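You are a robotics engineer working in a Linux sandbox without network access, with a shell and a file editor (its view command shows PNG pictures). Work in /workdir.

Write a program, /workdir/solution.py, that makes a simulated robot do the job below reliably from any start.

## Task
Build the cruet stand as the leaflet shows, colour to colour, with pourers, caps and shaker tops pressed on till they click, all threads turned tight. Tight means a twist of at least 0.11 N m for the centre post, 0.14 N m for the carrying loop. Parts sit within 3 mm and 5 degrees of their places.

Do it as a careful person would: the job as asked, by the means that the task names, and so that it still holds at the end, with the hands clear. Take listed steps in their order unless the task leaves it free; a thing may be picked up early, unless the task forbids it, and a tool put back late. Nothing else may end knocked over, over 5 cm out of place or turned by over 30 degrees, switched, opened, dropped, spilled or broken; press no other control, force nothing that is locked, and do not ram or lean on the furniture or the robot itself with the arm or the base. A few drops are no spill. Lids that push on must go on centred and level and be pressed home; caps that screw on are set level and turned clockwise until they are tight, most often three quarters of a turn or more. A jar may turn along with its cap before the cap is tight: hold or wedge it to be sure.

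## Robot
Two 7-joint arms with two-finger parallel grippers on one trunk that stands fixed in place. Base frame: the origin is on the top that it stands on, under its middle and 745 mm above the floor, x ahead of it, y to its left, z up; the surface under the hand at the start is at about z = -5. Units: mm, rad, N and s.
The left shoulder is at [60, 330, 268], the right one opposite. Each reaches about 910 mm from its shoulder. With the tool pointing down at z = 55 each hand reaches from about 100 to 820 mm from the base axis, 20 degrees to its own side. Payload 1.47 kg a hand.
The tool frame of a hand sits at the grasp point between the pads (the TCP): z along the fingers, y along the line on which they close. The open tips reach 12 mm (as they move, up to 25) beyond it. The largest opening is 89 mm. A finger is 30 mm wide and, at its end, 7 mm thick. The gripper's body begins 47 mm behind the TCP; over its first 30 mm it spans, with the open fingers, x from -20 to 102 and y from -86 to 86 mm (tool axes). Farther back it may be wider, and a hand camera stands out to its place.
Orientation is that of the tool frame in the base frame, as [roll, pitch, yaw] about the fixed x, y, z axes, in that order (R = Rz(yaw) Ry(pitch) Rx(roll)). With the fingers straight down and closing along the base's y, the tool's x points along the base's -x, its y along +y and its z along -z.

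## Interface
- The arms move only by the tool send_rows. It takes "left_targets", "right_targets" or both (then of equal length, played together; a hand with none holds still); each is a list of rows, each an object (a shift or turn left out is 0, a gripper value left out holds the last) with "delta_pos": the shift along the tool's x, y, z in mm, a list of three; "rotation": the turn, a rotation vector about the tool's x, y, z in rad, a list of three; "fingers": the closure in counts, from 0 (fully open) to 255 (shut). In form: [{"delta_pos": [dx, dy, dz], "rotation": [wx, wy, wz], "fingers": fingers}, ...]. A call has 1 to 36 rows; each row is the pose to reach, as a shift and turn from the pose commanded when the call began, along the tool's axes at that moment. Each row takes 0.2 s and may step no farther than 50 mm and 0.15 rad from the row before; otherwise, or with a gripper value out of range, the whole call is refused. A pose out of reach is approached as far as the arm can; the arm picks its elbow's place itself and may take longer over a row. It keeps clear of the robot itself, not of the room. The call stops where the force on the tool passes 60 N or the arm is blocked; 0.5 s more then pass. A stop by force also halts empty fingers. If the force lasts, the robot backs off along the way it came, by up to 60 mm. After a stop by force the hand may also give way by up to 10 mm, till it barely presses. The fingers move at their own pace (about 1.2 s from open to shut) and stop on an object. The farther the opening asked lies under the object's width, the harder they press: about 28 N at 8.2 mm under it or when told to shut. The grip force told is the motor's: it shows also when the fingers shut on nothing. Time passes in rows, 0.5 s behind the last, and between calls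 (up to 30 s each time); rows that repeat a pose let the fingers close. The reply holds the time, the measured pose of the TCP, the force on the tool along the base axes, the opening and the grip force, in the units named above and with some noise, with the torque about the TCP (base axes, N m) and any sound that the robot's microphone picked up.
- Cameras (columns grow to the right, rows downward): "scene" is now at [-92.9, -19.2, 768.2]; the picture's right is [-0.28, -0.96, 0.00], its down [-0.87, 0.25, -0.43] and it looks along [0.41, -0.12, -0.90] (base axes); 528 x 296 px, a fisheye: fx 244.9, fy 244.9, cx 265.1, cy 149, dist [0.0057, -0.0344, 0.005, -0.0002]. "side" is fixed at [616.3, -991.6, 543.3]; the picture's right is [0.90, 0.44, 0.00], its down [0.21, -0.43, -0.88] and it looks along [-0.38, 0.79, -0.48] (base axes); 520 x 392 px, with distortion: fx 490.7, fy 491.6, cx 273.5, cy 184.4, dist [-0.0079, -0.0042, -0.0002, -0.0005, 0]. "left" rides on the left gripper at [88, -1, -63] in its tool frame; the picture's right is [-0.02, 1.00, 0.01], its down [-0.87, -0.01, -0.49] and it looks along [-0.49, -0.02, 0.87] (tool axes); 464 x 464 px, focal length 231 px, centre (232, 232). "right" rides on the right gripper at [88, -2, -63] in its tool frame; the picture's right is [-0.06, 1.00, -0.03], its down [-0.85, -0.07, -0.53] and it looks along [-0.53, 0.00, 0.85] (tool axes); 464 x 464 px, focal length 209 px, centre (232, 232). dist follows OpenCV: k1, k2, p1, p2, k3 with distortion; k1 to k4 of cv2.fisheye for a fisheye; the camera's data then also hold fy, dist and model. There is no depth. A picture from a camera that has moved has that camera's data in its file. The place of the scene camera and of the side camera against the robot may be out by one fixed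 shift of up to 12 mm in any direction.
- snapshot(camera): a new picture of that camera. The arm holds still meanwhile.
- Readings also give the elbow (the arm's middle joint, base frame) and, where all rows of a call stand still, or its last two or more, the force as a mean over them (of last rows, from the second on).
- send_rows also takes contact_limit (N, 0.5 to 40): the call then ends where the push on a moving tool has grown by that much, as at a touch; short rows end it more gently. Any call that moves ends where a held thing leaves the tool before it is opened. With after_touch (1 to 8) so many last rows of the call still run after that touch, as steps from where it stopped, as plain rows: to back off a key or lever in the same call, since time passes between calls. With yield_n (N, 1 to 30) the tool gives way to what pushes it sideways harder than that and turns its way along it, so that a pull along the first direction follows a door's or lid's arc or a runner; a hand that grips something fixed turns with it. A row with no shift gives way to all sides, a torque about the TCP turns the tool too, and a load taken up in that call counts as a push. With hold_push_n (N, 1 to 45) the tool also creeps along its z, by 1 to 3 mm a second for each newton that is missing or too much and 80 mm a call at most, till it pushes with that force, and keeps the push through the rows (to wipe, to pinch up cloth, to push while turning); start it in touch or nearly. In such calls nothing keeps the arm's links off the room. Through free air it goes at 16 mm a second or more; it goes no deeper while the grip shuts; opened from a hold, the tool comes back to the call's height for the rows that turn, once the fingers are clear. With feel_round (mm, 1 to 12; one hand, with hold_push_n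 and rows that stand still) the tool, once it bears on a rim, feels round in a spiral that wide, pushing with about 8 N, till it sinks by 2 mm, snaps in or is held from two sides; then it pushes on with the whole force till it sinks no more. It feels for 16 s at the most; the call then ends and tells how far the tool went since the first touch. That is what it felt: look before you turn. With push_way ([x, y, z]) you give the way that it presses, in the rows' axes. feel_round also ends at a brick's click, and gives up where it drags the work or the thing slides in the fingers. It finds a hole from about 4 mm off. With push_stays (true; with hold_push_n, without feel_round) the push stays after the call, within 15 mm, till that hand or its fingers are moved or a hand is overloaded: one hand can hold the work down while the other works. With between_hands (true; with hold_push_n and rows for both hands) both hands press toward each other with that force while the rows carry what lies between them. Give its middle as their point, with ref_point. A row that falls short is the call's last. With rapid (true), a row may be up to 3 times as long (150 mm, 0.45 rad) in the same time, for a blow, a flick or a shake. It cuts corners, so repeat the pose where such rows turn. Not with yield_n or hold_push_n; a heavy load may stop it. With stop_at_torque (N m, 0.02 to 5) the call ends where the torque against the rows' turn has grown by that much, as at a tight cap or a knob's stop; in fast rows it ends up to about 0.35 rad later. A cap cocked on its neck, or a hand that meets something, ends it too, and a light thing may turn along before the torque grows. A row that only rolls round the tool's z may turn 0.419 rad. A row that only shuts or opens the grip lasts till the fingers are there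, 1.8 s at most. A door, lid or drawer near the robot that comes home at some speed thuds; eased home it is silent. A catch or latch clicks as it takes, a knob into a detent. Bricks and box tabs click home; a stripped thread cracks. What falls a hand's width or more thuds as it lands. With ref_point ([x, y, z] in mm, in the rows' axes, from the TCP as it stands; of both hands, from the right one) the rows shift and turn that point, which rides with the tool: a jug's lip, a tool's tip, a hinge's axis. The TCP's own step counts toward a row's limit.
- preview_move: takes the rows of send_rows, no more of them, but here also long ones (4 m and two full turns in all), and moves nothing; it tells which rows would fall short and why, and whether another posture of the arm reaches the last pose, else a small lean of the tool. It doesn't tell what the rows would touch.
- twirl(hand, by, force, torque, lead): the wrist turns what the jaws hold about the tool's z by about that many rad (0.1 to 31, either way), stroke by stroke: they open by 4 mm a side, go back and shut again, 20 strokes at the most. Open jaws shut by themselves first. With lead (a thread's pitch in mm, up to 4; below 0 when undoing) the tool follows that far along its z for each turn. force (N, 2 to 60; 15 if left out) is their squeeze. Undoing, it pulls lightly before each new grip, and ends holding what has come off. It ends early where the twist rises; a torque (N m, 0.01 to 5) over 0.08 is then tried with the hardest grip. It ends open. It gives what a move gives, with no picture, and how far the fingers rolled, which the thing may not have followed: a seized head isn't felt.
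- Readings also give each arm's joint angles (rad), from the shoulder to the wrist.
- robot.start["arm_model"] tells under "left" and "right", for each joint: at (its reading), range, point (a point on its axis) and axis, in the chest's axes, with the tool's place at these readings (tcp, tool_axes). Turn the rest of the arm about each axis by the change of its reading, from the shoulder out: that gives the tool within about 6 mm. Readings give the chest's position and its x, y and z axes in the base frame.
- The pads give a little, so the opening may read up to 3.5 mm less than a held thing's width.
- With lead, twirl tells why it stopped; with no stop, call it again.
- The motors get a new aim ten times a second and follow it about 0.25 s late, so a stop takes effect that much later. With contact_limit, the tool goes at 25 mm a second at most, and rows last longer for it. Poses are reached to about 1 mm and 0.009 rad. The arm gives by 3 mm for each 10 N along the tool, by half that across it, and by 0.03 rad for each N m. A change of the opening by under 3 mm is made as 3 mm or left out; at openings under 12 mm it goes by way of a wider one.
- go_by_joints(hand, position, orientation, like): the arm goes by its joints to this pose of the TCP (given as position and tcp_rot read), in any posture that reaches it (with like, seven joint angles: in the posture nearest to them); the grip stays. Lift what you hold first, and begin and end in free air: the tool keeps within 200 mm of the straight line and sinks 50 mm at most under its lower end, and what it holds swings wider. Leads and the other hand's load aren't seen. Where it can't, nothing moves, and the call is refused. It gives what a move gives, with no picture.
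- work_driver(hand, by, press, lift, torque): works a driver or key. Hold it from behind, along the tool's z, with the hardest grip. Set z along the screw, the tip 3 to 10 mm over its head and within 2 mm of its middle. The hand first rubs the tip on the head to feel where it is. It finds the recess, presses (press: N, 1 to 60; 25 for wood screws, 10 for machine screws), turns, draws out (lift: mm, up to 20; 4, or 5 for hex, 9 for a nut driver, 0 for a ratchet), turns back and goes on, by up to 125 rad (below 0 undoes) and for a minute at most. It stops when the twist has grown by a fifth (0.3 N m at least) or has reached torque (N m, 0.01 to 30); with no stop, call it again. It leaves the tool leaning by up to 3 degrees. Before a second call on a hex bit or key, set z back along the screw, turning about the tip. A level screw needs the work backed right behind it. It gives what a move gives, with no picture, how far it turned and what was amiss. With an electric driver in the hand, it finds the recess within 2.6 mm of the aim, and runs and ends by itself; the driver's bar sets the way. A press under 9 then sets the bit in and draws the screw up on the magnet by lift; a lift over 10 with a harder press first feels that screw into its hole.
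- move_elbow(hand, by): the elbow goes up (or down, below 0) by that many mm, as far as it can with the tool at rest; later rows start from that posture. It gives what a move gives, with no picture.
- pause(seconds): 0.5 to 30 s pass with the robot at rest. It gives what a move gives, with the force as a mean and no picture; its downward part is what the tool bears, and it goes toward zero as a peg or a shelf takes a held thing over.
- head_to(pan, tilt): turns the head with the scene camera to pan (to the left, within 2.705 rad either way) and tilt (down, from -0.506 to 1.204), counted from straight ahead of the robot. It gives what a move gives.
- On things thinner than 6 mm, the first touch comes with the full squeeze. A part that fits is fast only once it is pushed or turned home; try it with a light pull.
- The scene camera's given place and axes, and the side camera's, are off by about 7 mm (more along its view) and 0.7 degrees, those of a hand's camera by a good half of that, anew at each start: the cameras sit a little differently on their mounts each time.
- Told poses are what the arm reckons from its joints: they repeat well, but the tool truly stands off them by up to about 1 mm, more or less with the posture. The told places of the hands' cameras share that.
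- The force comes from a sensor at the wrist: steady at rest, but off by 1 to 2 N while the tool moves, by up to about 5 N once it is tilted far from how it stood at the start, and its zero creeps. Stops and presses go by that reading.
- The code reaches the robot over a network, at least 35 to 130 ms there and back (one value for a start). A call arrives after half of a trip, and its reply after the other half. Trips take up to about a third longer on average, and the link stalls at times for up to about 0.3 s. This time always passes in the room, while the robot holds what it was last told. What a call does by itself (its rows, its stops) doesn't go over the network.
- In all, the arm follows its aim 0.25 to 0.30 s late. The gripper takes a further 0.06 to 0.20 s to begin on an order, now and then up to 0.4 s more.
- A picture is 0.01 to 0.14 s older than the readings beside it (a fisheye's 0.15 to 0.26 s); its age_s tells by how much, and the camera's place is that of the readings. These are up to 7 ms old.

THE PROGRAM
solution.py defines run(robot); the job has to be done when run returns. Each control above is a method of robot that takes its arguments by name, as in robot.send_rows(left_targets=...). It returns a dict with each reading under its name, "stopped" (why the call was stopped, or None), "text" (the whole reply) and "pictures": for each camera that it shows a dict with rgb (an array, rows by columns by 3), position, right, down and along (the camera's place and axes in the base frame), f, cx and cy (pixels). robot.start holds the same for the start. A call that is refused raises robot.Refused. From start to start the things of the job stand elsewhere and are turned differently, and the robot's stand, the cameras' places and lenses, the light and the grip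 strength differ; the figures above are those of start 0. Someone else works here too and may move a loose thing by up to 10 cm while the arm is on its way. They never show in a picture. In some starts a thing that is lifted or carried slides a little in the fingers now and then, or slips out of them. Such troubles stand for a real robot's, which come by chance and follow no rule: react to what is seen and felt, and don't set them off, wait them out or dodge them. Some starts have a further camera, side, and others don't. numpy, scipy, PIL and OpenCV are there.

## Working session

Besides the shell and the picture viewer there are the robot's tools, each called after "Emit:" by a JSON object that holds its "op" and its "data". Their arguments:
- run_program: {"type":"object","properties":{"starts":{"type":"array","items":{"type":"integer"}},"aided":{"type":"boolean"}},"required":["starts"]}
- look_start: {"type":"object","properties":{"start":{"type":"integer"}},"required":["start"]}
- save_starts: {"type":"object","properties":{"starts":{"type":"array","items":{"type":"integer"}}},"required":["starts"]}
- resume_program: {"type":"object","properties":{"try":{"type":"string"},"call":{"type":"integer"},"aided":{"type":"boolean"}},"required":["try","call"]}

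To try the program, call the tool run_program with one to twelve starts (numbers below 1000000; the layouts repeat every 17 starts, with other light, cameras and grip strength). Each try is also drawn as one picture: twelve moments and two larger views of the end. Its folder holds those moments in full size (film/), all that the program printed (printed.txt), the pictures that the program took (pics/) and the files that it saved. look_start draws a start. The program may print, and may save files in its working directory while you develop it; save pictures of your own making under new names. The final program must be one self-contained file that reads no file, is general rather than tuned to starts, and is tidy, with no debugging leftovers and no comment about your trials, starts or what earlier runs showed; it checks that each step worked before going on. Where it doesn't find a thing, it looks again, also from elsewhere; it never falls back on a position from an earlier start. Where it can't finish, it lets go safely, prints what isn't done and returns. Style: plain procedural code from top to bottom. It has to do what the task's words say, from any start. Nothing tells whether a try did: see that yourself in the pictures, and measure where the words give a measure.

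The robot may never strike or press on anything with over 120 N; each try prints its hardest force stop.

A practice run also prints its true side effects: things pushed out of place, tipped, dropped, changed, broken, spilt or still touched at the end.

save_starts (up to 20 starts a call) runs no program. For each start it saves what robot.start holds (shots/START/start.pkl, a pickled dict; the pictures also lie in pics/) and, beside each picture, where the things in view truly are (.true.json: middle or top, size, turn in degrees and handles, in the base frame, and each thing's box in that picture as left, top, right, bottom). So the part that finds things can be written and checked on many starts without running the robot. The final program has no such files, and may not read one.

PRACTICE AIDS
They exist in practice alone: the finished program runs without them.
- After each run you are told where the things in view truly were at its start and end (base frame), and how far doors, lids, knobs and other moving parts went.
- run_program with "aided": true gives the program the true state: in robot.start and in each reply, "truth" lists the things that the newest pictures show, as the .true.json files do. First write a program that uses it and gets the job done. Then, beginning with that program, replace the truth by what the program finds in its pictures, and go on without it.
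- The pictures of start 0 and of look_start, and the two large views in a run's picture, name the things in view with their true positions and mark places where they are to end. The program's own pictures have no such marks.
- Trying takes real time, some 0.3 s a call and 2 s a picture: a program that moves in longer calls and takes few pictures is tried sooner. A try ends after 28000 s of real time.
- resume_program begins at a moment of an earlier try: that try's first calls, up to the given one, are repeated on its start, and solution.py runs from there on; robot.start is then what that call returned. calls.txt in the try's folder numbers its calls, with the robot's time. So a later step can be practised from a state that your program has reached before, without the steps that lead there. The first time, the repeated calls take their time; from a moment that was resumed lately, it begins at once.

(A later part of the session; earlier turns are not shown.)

View /workdir/runs/052_start208/film.png

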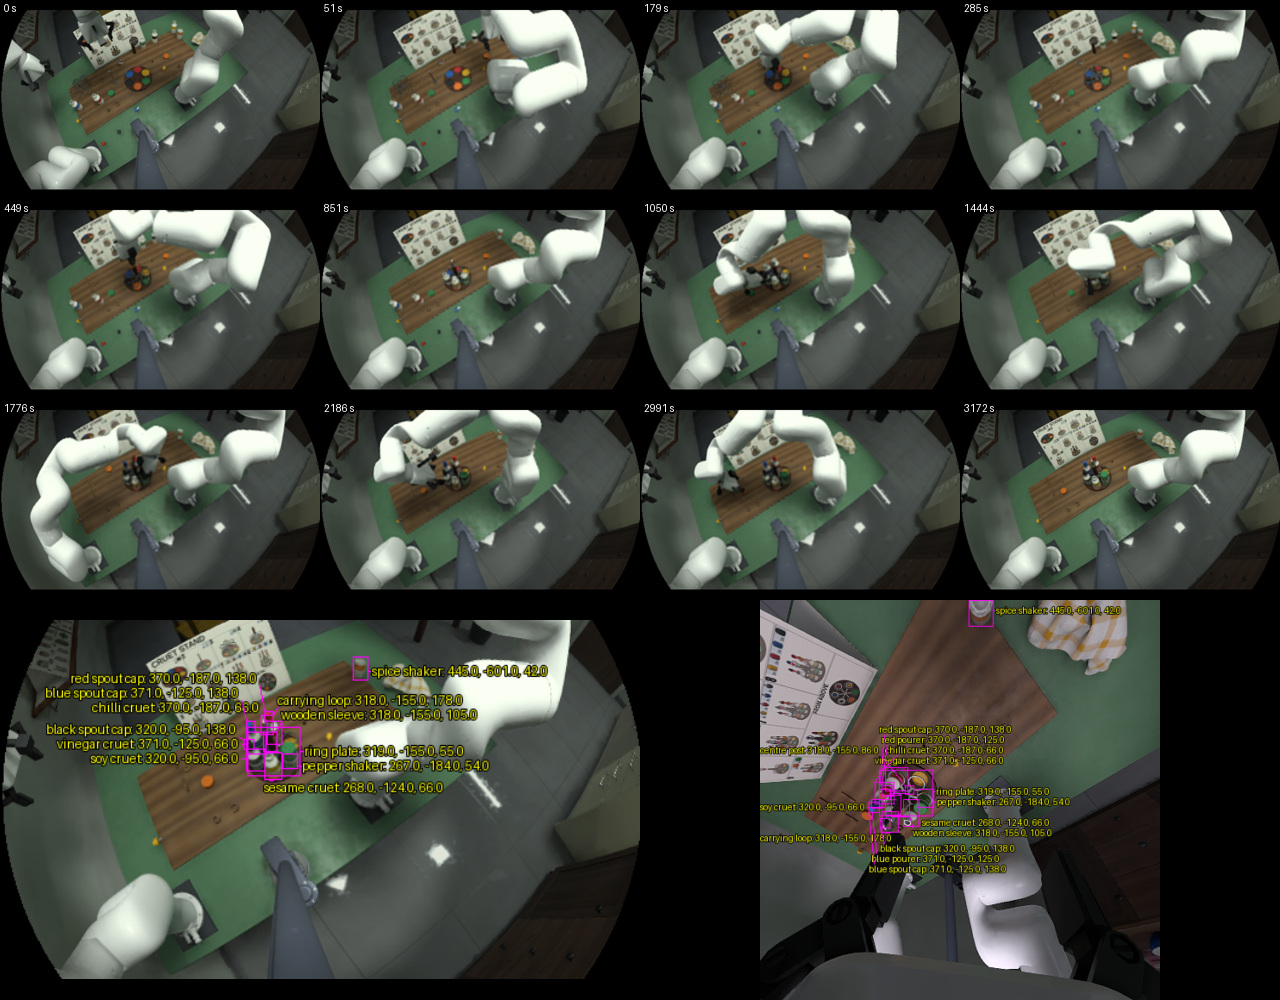

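```bash
cd /workdir && sed -n 900,1420p solution.py
```

```text
    grip = W['held'][hand]
    balls = part_balls(grip['name'])
    return np.c_[balls[:, :3] @ grip['R'].T + grip['p'], balls[:, 3]]


# ---------------------------------------------------------------- looking

CAMERA_AT, CAMERA_RAY = np.array([88.0, 0, -63]), np.array([-np.sin(0.35), 0, np.cos(0.35)])


def nearer_hand(X):
    return 'left' if X[1] > 0 else 'right'


def look(hand, target, distance, wish, but=()):
    """A view of a point from about a distance, or None. wish(way to the camera, tool axes) rates the poses."""
    if not park(other_hand(hand)):
        return None
    R = np.array([tool_axes(yaw, tilt) for tilt in (-0.75, -0.55, -0.35, -0.15, 0.1, 0.35, 0.7, 0.95, 1.15)
                  for yaw in np.arange(12) * np.pi / 6] * 3)
    farther = np.repeat([1, 1.25, 1.6], len(R) // 3)
    way = -R @ CAMERA_RAY
    p = target + distance * farther[:, None] * way - R @ CAMERA_AT
    blocks = obstacles()
    gap = tool_gaps(p, R, np.vstack([hand_balls(89), held_balls(hand), [45, 0, -30, 30], [0, 0, -15, 25]]), blocks).min(1)
    sight = gaps(target + way[:, None] * np.linspace(25, distance, 14)[:, None], np.zeros(14), standing_blocks(but)).min(1)
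    cost = wish(way, R) + 5 * (farther - 1) + 0.3 * np.clip(12 - sight, 0, 16) + np.where(gap > 18, 0, np.inf)
    for some in np.array_split(np.argsort(cost)[:np.isfinite(cost).sum()], [30, 100]):
        if len(some):
            q, strain = find_postures(hand, p[some, None], R[some, None], blocks, joints(hand))
            total = cost[some] + strain + 0.4 * np.abs(q - joints(hand)).max(1)
            for k in np.argsort(total)[:3]:
                if np.isfinite(total[k]) and travel(hand, q[k]):
                    set_opening(hand, opening(hand) if hand in W['held'] else 89)
                    return snap(hand)
    return None


def look_round(hand, target, distance, count, but=(), slant=0.6, views=()):
    """Adds views of a point, each from a new direction, slant off the vertical."""
    views = list(views)
    for _ in range(count):
        had = [unit(camera(view)[0] - target) for view in views]
        view = look(hand, target, distance, lambda way, R: 8 * (np.arccos(way[:, 2].clip(0, 1)) - slant) ** 2
                    + sum(12 * np.maximum(way @ other - 0.6, 0) for other in had), but)
        views += [view] if view else []
    return views


# ---------------------------------------------------------------- the survey

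def blend(X, views, cue):
    """The mean over the views of a cue (a function of a view's pixels) at each point."""
    total, weight = 0, 0.3
    for view in views:
        pixels = project(view, X)
        clear = sample(view['clear'], pixels)
        total, weight = total + clear * cue(sample(view['rgb'], pixels) / (2 * np.median(view['rgb'][::8, ::8]))), weight + clear
    return total / weight


def find_base(views):
    """The base's rough pose, from the colours of its wells: (score, p, R)."""
    X, best = grid([380, 0, 18], 400, 600, 4), (0, None, None)
    maps = {colour: blend(X, views, lambda rgb: likeness(rgb, colour)) for colour in HUES}
    spots = {colour: cv2.GaussianBlur(m, (0, 0), 3) - cv2.GaussianBlur(m, (0, 0), 9) for colour, m in maps.items()}
    for yaw in np.arange(0, 6.28, 0.08):
        R = turn(UP, yaw)
        score = sum(np.sqrt(np.roll(spots[c], -np.round(R @ WELLS[c] / 4)[:2].astype(int), (0, 1)).clip(0)) for c in HUES)
        if score.max() > best[0]:
            best = (score.max(), X.reshape(-1, 3)[score.argmax()], R)
    return best


def fit_wells(p, R, views, reaches, rise=10):
    """Refines the base's pose along with the cameras' mounts. Gives the share of the wells' rims that fits the views."""
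    p, R, share = fit(KINDS['base']['shape'], p, R, views, [20, 20, rise, 1e-4, 1e-4, 0.3], 0.1, 1, reaches)
    W['board'] = W['base'] = (p, R)
    return share


def calibrate():
    """Finds the base, and from many views of it how each camera sits on its hand. Gives those views."""
    views, score = [], 0
    for roll in (1.5, 0.0, -1.5):
        for hand, inward in zip(HANDS, (-roll, roll)) if score < 2.4 else ():
            q = np.r_[W['park'][hand][:6], inward]
            if travel(hand, q) or park(other_hand(hand)) and travel(hand, q):
                views.append(snap(hand))
                score, p, R = find_base(views)
    if score < 1.8:
        return []
    fit_wells(p, R, views, (5, 4, 3, 2), 3)
    W['unseen'] = [board_block([-250, -700, 0], [400, 700, 150]), board_block([325, -350, 0], [600, 350, 265])]
    choose_parks(p[1])
    for hand in HANDS:
        ahead = bearing(p - W['arm'][hand]['point'][0])
        for yaw, tilt, distance in ((2.1, -0.35, 250), (0.5, -0.35, 250), (0.3, 0.95, 330), (-1.0, 0.35, 270), (-2.1, -0.35, 250)):
            wanted = tool_axes(ahead + yaw, tilt)
            view = look(hand, W['base'][0], distance, lambda way, R: 6 * (3 - (R * wanted).sum((1, 2))))
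            views += [view] if view else []
    return views if fit_wells(*W['base'], views, (9, 7, 5, 3, 2, 1.5, 1.5)) > 0.3 else []


def find_fixtures(views):
    """The leaflet, which leans back behind the board, and any pale cloth on the table."""
    slope, foot = turn([0, 1, 0], -np.radians(60)), np.array([243, 0, BOARD_TOP - BOARD_THICKNESS])
    sheet = on_board(grid([70, 0, 0], 60, 480, 4) @ slope.T + foot)
    pale = blend(sheet, views, lambda rgb: rgb.min(-1) / (rgb.max(-1) + 0.01) * np.minimum(rgb.min(-1), 0.6)).mean(0)
    y = 4 * np.convolve(pale, np.ones(105), 'same').argmax() - 480
    W['leaflet'] = [block(on_board(slope @ [155, y, -10] + foot), [155, 214, 13], 0, W['board'][1] @ slope),
                    board_block([250, y - 214, -8], [450, y + 214, -4]), board_block([380, y - 135, -8], [450, y + 135, 200])]
    places = grid([50, -30, BOARD_TOP + 10], 330, 650, 8)
    pale = blend(on_board(places), without(views, standing_blocks()), lambda rgb: (rgb[..., 1] > 0.58) & (rgb[..., 0] > 0.92 * rgb[..., 1]))
    pale = (cv2.blur(np.float32(pale), (7, 7)) > 0.75) & (ground(on_board(places))[..., 2] < W['board'][0][2] + BOARD_TOP - 1)
    count, labels = cv2.connectedComponents(pale.astype(np.uint8))
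    for X in (places[labels == label] for label in range(1, count)):
        if len(X) > 25:
            W['cloths'].append(board_block([*X.min(0)[:2], -8], [*X.max(0)[:2], 25]))


def free_places(places, but=()):
    places = places.reshape(-1, 3)
    for b in standing_blocks(but):
        places = places[block_distance(b, ground(places) + 10 * UP) > 4]
    return places


def search_between(name, places, views, count):
    """Searches for a part with all masked out that is known already. The sleeve's top, though, may show only against the leaflet."""
    return search(name, free_places(places), without(views, standing_blocks(['leaflet'] * (name == 'sleeve'))), count)


def find_parts(places, views):
    """Looks for the parts over the places. The plain ones are taken first; what is found is no false match for the next."""
    for least in (0.38, 0.1):
        for kind in ('plate', 'shaker', 'cruet', 'top', 'cap', 'pourer', 'loop', 'post', 'sleeve'):
            for name in (name for name in PARTS if kind_of(name) == kind and name not in W['parts']):
                found = search_between(name, places, views, 6 if kind in BOTTLES else 4)
                score, p, R = found[0]
                if score > least:
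                    W['parts'][name] = dict(p=p, R=R)


def scan_table(slant=0.0):
    """Views of the whole table, from above or, with a slant, from its left or right."""
    views = []
    for x, y in ((150, -220), (170, -450), (-110, -470), (-150, -200), (-150, 200), (-110, 450), (150, 450), (150, 220)):
        target = on_board([x, y, BOARD_TOP])
        for hand in (nearer_hand(target), other_hand(nearer_hand(target))):
            view = look(hand, target, 290, lambda way, R: 20 * (1 - way @ unit([abs(slant) / 3, slant, 1])))
            if view:
                views.append(view)
                break
    return views


def table_places():
    return on_board(grid([40, -20, 0], 340, 640, 3.5))


def survey():
    """Finds the base, what stands around, and the parts. False if there is no base to be seen."""
    views = calibrate() or calibrate()
    if not views:
        return False
    views += scan_table()
    fit_wells(*W['base'], views, (2, 1.5, 1.5))
    find_fixtures(views)
    find_parts(table_places(), views[2:])
    W['unseen'] = []
    for hand in (other_hand(nearer_hand(W['base'][0])), nearer_hand(W['base'][0])):
        views += look_round(hand, W['base'][0], 140, 2)
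    fit_wells(*W['base'], without(views, [b for name in W['parts'] for b in part_blocks(name)]), (3, 2, 1.5, 1.5))
    return True


# ---------------------------------------------------------------- planning a grip

# For each kind: the height at which it is taken, its width there, how far the tips go past that point,
# and the tool's leans against its axis (degrees; below 0 the camera's side is lowered) with their costs.
SMALL_LEANS = {0: 0, -20: 0, -29: 1.5, -35: 0.5, -45: 0, -60: 0.7, -75: 2.5, 60: 2, 75: 2.5, 90: 4}
BOTTLE_LEANS = {-20: 0, -30: 0.3, -45: 1, -60: 3, 45: 2, 60: 3, 75: 4, 85: 5}
GRIPS = dict(post=(106, 12, 20, {0: 0, -45: 5, -60: 5, -75: 5, 75: 6}), plate=(2, 29.2, 6.5, {0: 0, -10: 3}),
             sleeve=(72, 23, 14, {0: 0, -20: 0.7, 20: 0.7, -45: 3, -60: 4, -75: 5, 75: 6}),
             loop=(10, 26, 3.5, {-45: 0.3, -52: 0, -60: 0, -68: 1.5, -76: 4}),
             cruet=(64, 39.4, 13, BOTTLE_LEANS), shaker=(57, 40, 12, BOTTLE_LEANS),
             pourer=(17, 24.6, 8, SMALL_LEANS), cap=(16, 19, 7, SMALL_LEANS), top=(7, 42.6, 6, {-15: 0, -20: 0.5, -27: 2, -45: 6}))
RING_GRIP = (34.5, 41, 9, {0: 0, -20: 1})


def grip_for(name):
    """A part that lies is taken less deep. A loop that stands is taken by its ring, as the ground leaves no room beside its hub."""
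    height, width, depth, leans = GRIPS[kind_of(name)]
    if W['parts'][name]['R'][2, 2] < 0.7:
        return height, width, min(depth, 0.4 * width), leans
    return RING_GRIP if name == 'loop' else GRIPS[kind_of(name)]


def way_back(kind):
    """How far the tool has to stand back from its grip to be clear of the part."""
    height, _, depth, _ = GRIPS[kind]
    return 35 if kind == 'loop' else max(35, KINDS[kind]['height'] - height + depth + 14)


def path_gaps(p, R, width, blocks):
    """The least free space of the fingers and of the rest of the hand on paths (paths x places) of the tool."""
    gap = tool_gaps(p.reshape(-1, 3), np.repeat(R, p.shape[1], 0), hand_balls(width), blocks).reshape(*p.shape[:2], -1).min(1)
    return gap[:, :FINGER_BALLS].min(1), gap[:, FINGER_BALLS:].min(1)


def gap_cost(fingers, body):
    return np.where((fingers > 0.5) & (body > 3), 0.4 * np.maximum(6 - fingers, 0) + 0.2 * np.maximum(15 - body, 0), np.inf)


def reach_cost(hand, p, R, cost, most, coming_from):
    """Adds the arm's cost to those of the cheapest paths; gives the postures at their starts, too."""
    q, total = np.zeros((len(p), 7)), np.full(len(p), np.inf)
    some = np.argsort(cost)[:min(most, np.isfinite(cost).sum())]
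    if len(some):
        q[some], total[some] = find_postures(hand, p[some], np.repeat(R[some, None], p.shape[1], 1), obstacles(), coming_from)
    return q, total + cost


def grips_on(name, skew, any_way):
    """The tool's poses that grip a part as it rests: places, axes, costs and leans; and the width that they grip.

    skew turns the grips about the upright; a quarter turn takes a lying part by its ends. With any_way,
    a lying part may also be taken such that it can't be stood up."""
    kind, part, info = kind_of(name), W['parts'][name], KINDS[kind_of(name)]
    height, width, depth, leans = grip_for(name)
    frame, by_corners = part['R'], kind in SMALL or kind in ('post', 'sleeve') and part['R'][2, 2] < 0.7
    rows = [(part['p'], tool_axes(0), np.inf, 0)]
    if 'period' not in info:
        frame = turn(UP, bearing(frame[:, 2])) @ turn([0, 1, 0], np.arccos(np.clip(frame[2, 2], -1, 1)))
    if skew:
        height, width = info['height'] / 2, np.cos(skew) * width + abs(np.sin(skew)) * (info['height'] if abs(skew) > 1 else 25)
    if frame[2, 2] < -0.7:
        # What stands on its head is taken such that it can be laid on its side.
        height, leans, by_corners = 6.5, {-122: 0, -126: 0, 144: 0, 148: 0}, kind == 'top'
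    elif any_way and frame[2, 2] < 0.7:
        leans = {**leans, -100: 4, 100: 4, -113: 4.5, -125: 5, 125: 5, -135: 5.5}
    for lean, cost in leans.items():
        for spin in np.arange(0, 6.28, info.get('period', np.pi / 12)):
            R = turn(UP, skew) @ frame @ tool_axes(spin, np.radians(lean))
            # The plate is taken through two neighbouring rings; upright, the hand has the hub on its camera's side.
            point = height * UP + (52 if lean else -52) * (kind == 'plate') * heading(spin)
            # Pads that lie across a cap or a pourer are set high, or they would land on what it goes on.
            point += 6.5 * UP * (dict(cap=55, pourer=80).get(kind, 95) < abs(lean) < 95 and not skew)
            # A part that lies low is held by the pads' lower corners, and the loop's hub so that they miss its ring.
            aside = 11.5 * np.sign(lean) if kind == 'loop' and abs(lean) > 30 else 14 * R[2, 0] * R[2, 2] * by_corners
            on_pad = [aside, 0, tip_reach(width) - depth]
            if R[2, 2] < -0.45 and abs(R[2, 1]) < 0.55:
                rows.append((part['p'] + frame @ point - R @ on_pad, R, cost + 6 * abs(R[2, 1]), lean))
                if abs(lean) > 90 and height > 50:
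                    # A long part that is only to be moved may be taken near its foot, too.
                    rows.append((rows[-1][0] - 36 * frame[:, 2], R, rows[-1][2] + 1, lean))
    return (*(np.array(column) for column in zip(*rows)), width)


def ways_to_take(name, skew, any_way):
    """The grips on a part with the tool's paths (approach, grip, lifted): paths, axes, openings, costs and leans."""
    at, R, cost, lean, width = grips_on(name, skew, any_way)
    for tried_p, tried_R in W['tried']:
        cost += 5 * (np.linalg.norm(at - tried_p, axis=1) < 20) * np.exp(4 * ((R * tried_R).sum((1, 2)) - 3))
    # By an arm's foot, fingers that are wide open get farther in, and the part is drawn out the way that they came.
    by_foot = min(block_distance(b, middle_of(name)) for b in foot_zones()) < 50
    lift, ways = 10 * UP - 40 * R[:, :, 2] if by_foot else 0 * at + 40 * UP, []
    for play, more in ((12, 0), (7, 1.5), (88 - width, 1))[:2 + by_foot]:
        p = at[:, None] + np.stack([-way_back(kind_of(name)) * R[:, :, 2], -12 * R[:, :, 2], 0 * at, lift], 1)
        low = np.full(len(p), True)
        for _ in range(9):
            low[low] = np.minimum(*(path_gaps(p[low, 2:3], R[low], width + extra, ground_blocks())[0] for extra in (0, play))) < 1.5
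            if not low.any():
                break
            p[low] += UP
        for _ in range(6 * by_foot):
            p -= (path_gaps(p[:, 2:3], R, width + play, foot_zones())[0] < 1.5)[:, None, None] * R[:, None, :, 2] * [1, 1, 0]
        short = ((at - p[:, 2]) * R[:, :, 2]).sum(1) / max(grip_for(name)[2], 6)
        fingers = path_gaps(p, R, width + play, standing_blocks([name, 'cloth']) + foot_zones())[0]
        low |= short > (1.2 if name == 'plate' else 0.65)
        more += gap_cost(fingers, path_gaps(p, R, width + play, obstacles([name]))[1]) + np.where(low, np.inf, 6 * short ** 2)
        ways.append((p, R, np.full(len(p), width + play), cost + more, lean))
    return [np.concatenate(column) for column in zip(*ways)]


def seat_in_hand(name, p, R):
    """How a part sits in the hand once the fingers shut on it in a pose: the pads square it and centre it."""
    kind, part = kind_of(name), W['parts'][name]
    axis = R.T @ part['R'][:, 2]
    by_ends = abs(axis[1]) > 0.8
    height, width = (KINDS[kind]['height'] / 2, KINDS[kind]['height']) if by_ends else grip_for(name)[:2]
    axes = Rot.from_rotvec(np.cross(axis, unit(axis * ([0, 1, 0] if by_ends else [1, 0, 1])))).as_matrix() @ R.T @ part['R']
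    if 'period' not in KINDS[kind]:
        axes = axes @ turn(UP, bearing(axes[0 if by_ends else 1]))
    return dict(name=name, p=((part['p'] - p) @ R + height * axis) * [1, 0, 1] - height * axes[:, 2], R=axes, width=width)


def ways_to_put(hand, grip, goals, rise, coming_from):
    """For goals (p, R) of a gripped part: the postures rise above them, and the costs."""
    R = np.array([goal_R @ grip['R'].T for _, goal_R in goals])
    at = np.array([goal_p for goal_p, _ in goals]) - R @ grip['p']
    p = np.stack([at + rise * UP, at + rise / 2 * UP, at, at - way_back(kind_of(grip['name'])) * R[:, :, 2]], 1)
    fingers, body = path_gaps(p, R, grip['width'] + 8, obstacles([grip['name']]))
    drop = np.array([goal_p[2] - goals[0][0][2] for goal_p, _ in goals])
    q, cost = reach_cost(hand, p, R, gap_cost(fingers, body) + 0.45 * drop, 36, coming_from)
    # A wrist that has to flip over on the way swings the part far round.
    return q, cost + 2 * np.maximum(np.abs(q[:, 4] - coming_from[4]) - 1.5, 0)


def plan_grip(name, first, goals, rise, any_way=False):
    """The cheapest way to take a part such that the same hand, best the one given first, can set it to one of the goals."""
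    best = dict(hand=first, cost=np.inf)
    for skew in np.array([0, 1, -1, 4, -4, 2, -2, 3, -3]) * np.pi / 8 if any_way and kind_of(name) in ('pourer', 'cap') else (0,):
        if best['cost'] < 7:
            break
        p, R, width, cost, lean = ways_to_take(name, skew, any_way)
        for hand in (first, other_hand(first)):
            q, total = reach_cost(hand, p, R, cost + 1.0 * (hand != first) + 2 * (skew != 0) + 2 * (abs(skew) > 0.5), 48, joints(hand))
            for k in sorted((np.argmin(np.where(lean == value, total, np.inf)) for value in set(lean[np.isfinite(total)])), key=total.item):
                if total[k] < best['cost']:
                    whole = total[k] + ways_to_put(hand, seat_in_hand(name, p[k, 2], R[k]), goals, rise, q[k])[1].min()
                    if whole < best['cost']:
                        best = dict(hand=hand, path=p[k], R=R[k], q=q[k], width=width[k], skew=skew, cost=whole)
    return best


def spare_goals(name, rest=0, count=1, most=np.inf):
    """Sets of poses, one for each free spot of the board, in which a part rests and can be taken to its seat for less than most."""
    info, part, found = KINDS[kind_of(name)], W['parts'][name], []
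    tilt, height = info['rests'][rest]
    places = on_board(grid([50, 0, BOARD_TOP + height], 130, 400, 25)).reshape(-1, 3)
    room = np.min([block_distance(b, places) + (60 if b['half'][2] < 14 and b['radius'] < 30 else 0)
                   for b in standing_blocks([name]) + ground_blocks()[2:]], axis=0)
    worth = np.minimum(room, 125) - 0.06 * np.linalg.norm(places - [400, 0, 0], axis=1)
    for _ in range(3):
        place = places[worth.argmax()]
        worth[np.linalg.norm(places - place, axis=1) < 90] = -np.inf
        for yaw in bearing(W['arm'][nearer_hand(place)]['point'][0] - place) + np.array([0, 0.9, -0.9, 1.8, -1.8]):
            if sum(cost < 5 for cost, _ in found) < count:
                R = turn(UP, yaw) @ turn([0, 1, 0], tilt)
                W['parts'][name] = dict(p=place - info['middle'] * R[:, 2], R=R)
                found.append((plan_to_seat(name, nearer_hand(place))['cost'], W['parts'][name]))
    W['parts'][name] = part
    drops, period = (1, 4, 7, 11) if kind_of(name) in SMALL + ('plate', 'loop') else (1,), info.get('period', np.pi / 12)
    return [[goal for drop in drops for goal in upright_goals(pose['p'] + drop * UP, period, pose['R'])]
            for cost, pose in sorted(found, key=lambda f: f[0])[:count] if cost < most]


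def upright_goals(p, period=np.pi / 12, R=np.eye(3)):
    return [(p, R @ turn(UP, yaw)) for yaw in np.arange(0, 6.28, period)]


def seat_goals(name):
    return upright_goals(seat_of(name), np.pi / 3 if name == 'plate' else np.pi / 18, W['base'][1])


def plan_to_seat(name, hand):
    return plan_grip(name, hand, seat_goals(name), SEATS[kind_of(name)][1])


# ---------------------------------------------------------------- measuring and taking

def fit_part(name, p, R, views, loose=False):
    """Refines a part's pose: (merit, p, R). Unless loose, one that rests on a flat foot or a straight side keeps its tilt."""
    kind = kind_of(name)
    tilt = 0.2 if loose or kind in ('plate', 'pourer', 'loop') else 0.002
    grey = 0.3 if kind in SMALL and colour_of(name) != 'black' else 1.0
    p, R, _ = fit(KINDS[kind]['shape'], p, R, views, [8, 8, 0.6 + 20 * tilt, tilt, tilt, 0.3], grey)
    return merit(name, p, R, views), p, R


def locate(name, middle, views):
    """A part's pose near a point: (merit, p, R). If it doesn't plainly rest on the ground, it may on an edge or on another thing."""
    places = grid(middle, 14, 14, 1.5).reshape(-1, 3)
    best = fit_part(name, *search(name, places, views, 1)[0][1:], views)
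    if best[0] < 0.48:
        _, p, R = max((search(name, places, views, 1, lift)[0] for lift in (-8, -4, 0, 4, 8, 14)), key=lambda f: f[0])
        other = fit_part(name, p, R, views, True)
        best = other if other[0] > best[0] + 0.06 else best
    return best


# For each hollow kind: the radius within which its ends are judged, and how unevenly a closed end is shaded at the most.
HOLLOWS = dict(cap=(5.5, 0.04), top=(16.5, 0.08))


def hole_shows(kind, p, R, views):
    """Over 0 if a hollow part is open at its lower end: an open end is shaded unevenly, a closed one evenly."""
    radius, most = HOLLOWS[kind]
    disc, shifts = (grid([0, 0, 0], half, half, step).reshape(-1, 3) for half, step in ((radius, 0.5), (1.5, 1.5)))
    disc, total = disc[np.linalg.norm(disc, axis=1) < radius], 0
    for view in views:
        for end, sign in ((p, 1), (p + KINDS[kind]['height'] * R[:, 2], -1)):
            facing = -sign * R[:, 2] @ unit(camera(view)[0] - end)
            if facing > 0.25:
                grey = sample(cv2.GaussianBlur(view['rgb'].mean(2), (0, 0), 1), project(view, (disc[:, None] + shifts) @ R.T + end))
                uneven = (grey - (disc + UP) @ np.linalg.lstsq(disc + UP, grey, rcond=None)[0]).std(0) / (grey.mean(0) + 10)
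                total += sign * facing ** 2 * np.log(uneven.min() / most + 0.01)
    return total


def off_cloth(name):
    """For each cloth that may hang over a part, the level direction in which the part lies open."""
    middle = middle_of(name)
    slopes = [block_distance(b, middle + np.eye(3)) - block_distance(b, middle) for b in W['cloths'] if block_distance(b, middle) < 70]
    return [unit(slope * [1, 1, 0]) for slope in slopes if kind_of(name) in SMALL]


def measure(hand, name):
    """Looks at a part from close by and corrects its pose. False if it isn't where it was."""
    kind, middle, axis = kind_of(name), middle_of(name), W['parts'][name]['R'][:, 2]
    distance = dict(plate=230, post=230, cruet=180, shaker=170, sleeve=160).get(kind, 150)
    sides = [axis, -axis] if kind in HOLLOWS and abs(axis[2]) < 0.7 else []
    sides += [turn(UP, yaw) @ side for side in off_cloth(name) for yaw in (-0.9, 0, 0.9)]
    views = [look(hand, middle, 105, lambda way, R: 25 * (1 - way @ unit(side + 0.6 * UP)), [name]) for side in sides]
    views = [view for view in views if view]
    views = look_round(hand, middle, distance, 2 + (kind in ('post', 'loop', 'cap')) - len(views), [name], views=views)
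    if not views:
        return False
    score, p, R = locate(name, middle, views)
    shift = (p + KINDS[kind]['middle'] * R[:, 2] - middle) * [1, 1, 0]
    if np.linalg.norm(shift) > 10:
        score, p, R = max((score, p, R), locate(name, middle + 1.5 * shift, views), key=lambda f: f[0])
    if kind in HOLLOWS and hole_shows(kind, p, R, views) < 0:
        score, p, R = fit_part(name, p + KINDS[kind]['height'] * R[:, 2], R * [1, -1, -1], views)
    # The board's wooden strips look a little like a sleeve that lies.
    if score < (0.42 if name == 'sleeve' else 0.33):
        return False
    W['parts'][name] = dict(p=p, R=R)
    return True


def find_again(name):
    """Looks for a part that isn't where it was: round that place, under a cloth's rim, then all over the table from several sides."""
    last, tried = ground(middle_of(name) if name in W['parts'] else W['base'][0]), []
    rounds = [(last, 3, 0.4, 0.22)] + [(ground(b['middle']), 5, 1.0, 0.2) for b in W['cloths'] if kind_of(name) in SMALL]
    for spot, count, slant, least in rounds + [(None, 0, 0.0, 0.22), (None, 0, 0.6, 0.17), (None, 0, -0.6, 0.14)]:
        W['parts'].pop(name, None)
        W['unseen'] = [block(last, [0, 0, KINDS[kind_of(name)]['height']], 900)]
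        views = look_round(nearer_hand(spot), spot, 240, count, ['cloth'], slant) if count else scan_table(slant)
        W['unseen'] = []
        places = grid(spot, 150, 150, 3) if count else table_places()
        for score, p, R in search_between(name, places, views, 6)[:3] if views else ():
            W['parts'][name] = dict(p=p, R=R)
            if score > (0.37 if any(np.linalg.norm(middle_of(name) - place) < 15 for place in tried) else least):
                tried.append(middle_of(name))
                if measure(nearer_hand(p), name):
                    return True
    W['parts'].pop(name, None)
    return False


def holds(hand):
    return abs(opening(hand) + 1 - W['held'][hand]['width']) < 4.5


def grasp(name, plan):
    """Shuts the fingers on a part as planned. False if it has gone, or if the grip fails."""
    hand, part, (above, _, at, _) = plan['hand'], W['parts'][name], plan['path']
    set_opening(hand, plan['width'])
    W['tried'].append((at, plan['R']))
    if not (park(other_hand(hand)) and travel(hand, plan['q'])):
        return False
    score = match(kind_of(name), grid(middle_of(name), 4, 4, 1).reshape(-1, 3), part['R'], [snap(hand)]).max()
    if score < 0.22 and not off_cloth(name):
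        return False
    # The plate's rings are so thin that the tips go down till they touch what it rests on.
    deeper = max(at[2] - tip_reach(plan['width']) - part['p'][2] + 4, 0) if name == 'plate' else 0
    if feel_to(hand, at - deeper * UP, plan['R'], 5) < 3 + deeper:
        set_opening(hand, 0)
        W['held'][hand] = seat_in_hand(name, *tool_pose(hand))
        if plan['skew'] and 15 < opening(hand) < plan['width'] - 2:
            W['held'][hand]['width'] = opening(hand) + 1
        if holds(hand):
            return True
        del W['held'][hand]
    set_opening(hand, plan['width'] + 4)
    slide(hand, above + max(tool_pose(hand)[0][2] - at[2], 0) * UP, step=20)
    return False


def take(name, plan):
    """Picks a part up as planned. False unless it is then in the hand."""
    hand = plan['hand']
    if not grasp(name, plan):
        return False
    slide(hand, plan['path'][3], step=20)
    if not holds(hand):
        del W['held'][hand]
        draw_off(hand, plan['width'] + 6, way_back(kind_of(name)))
    return hand in W['held']


def check_grip(hand):
    """Looks whether the held part sits in the fingers as it was taken. A little slide downward is allowed for."""
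    grip, view, (p, R) = W['held'][hand], snap(hand), tool_pose(hand)
    kind, taken = kind_of(grip['name']), grip.setdefault('taken', grip['p'])
    middle = taken + KINDS[kind]['middle'] * grip['R'][:, 2]
    # How far off the part is hardly shows, so that is left free.
    down, ray = unit(-R[2] * [1, 0, 1]), unit(middle - CAMERA_AT)
    shifts = grid([4, 0, 0], 8, 8, 0.5).reshape(-1, 3)[:, :2]
    views = [dict(view, place=(view['place'] - p) @ R, axes=R.T @ view['axes'])]
    scores = match(kind, middle + shifts @ [down, ray], grip['R'], views)
    best = max(scores.max(), match(kind, middle + grid([0, 0, 0], 2.5, 2.5, 0.5).reshape(-1, 3)[:, [0, 2, 1]], grip['R'], views).max())
    slid = shifts[np.argmax(scores - 0.002 * (shifts ** 2).sum(1)), 0]
    grip['p'] = taken + slid * down * (slid > 2 and abs(down @ ray) < 0.92)
    return best > 0.23


def held_pose(hand):
    p, R = tool_pose(hand)
    return p + R @ W['held'][hand]['p'], R @ W['held'][hand]['R']


def bring(hand, goals, rise):
    """Carries the held part to rise above the best of the goals. Gives that goal, or None."""
    q, cost = ways_to_put(hand, W['held'][hand], goals, rise, joints(hand))
    for k in np.tile(np.argsort(cost)[:np.isfinite(cost).sum()], 3)[:5]:
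        if holds(hand) and travel(hand, q[k]) and holds(hand):
            return goals[k]
```

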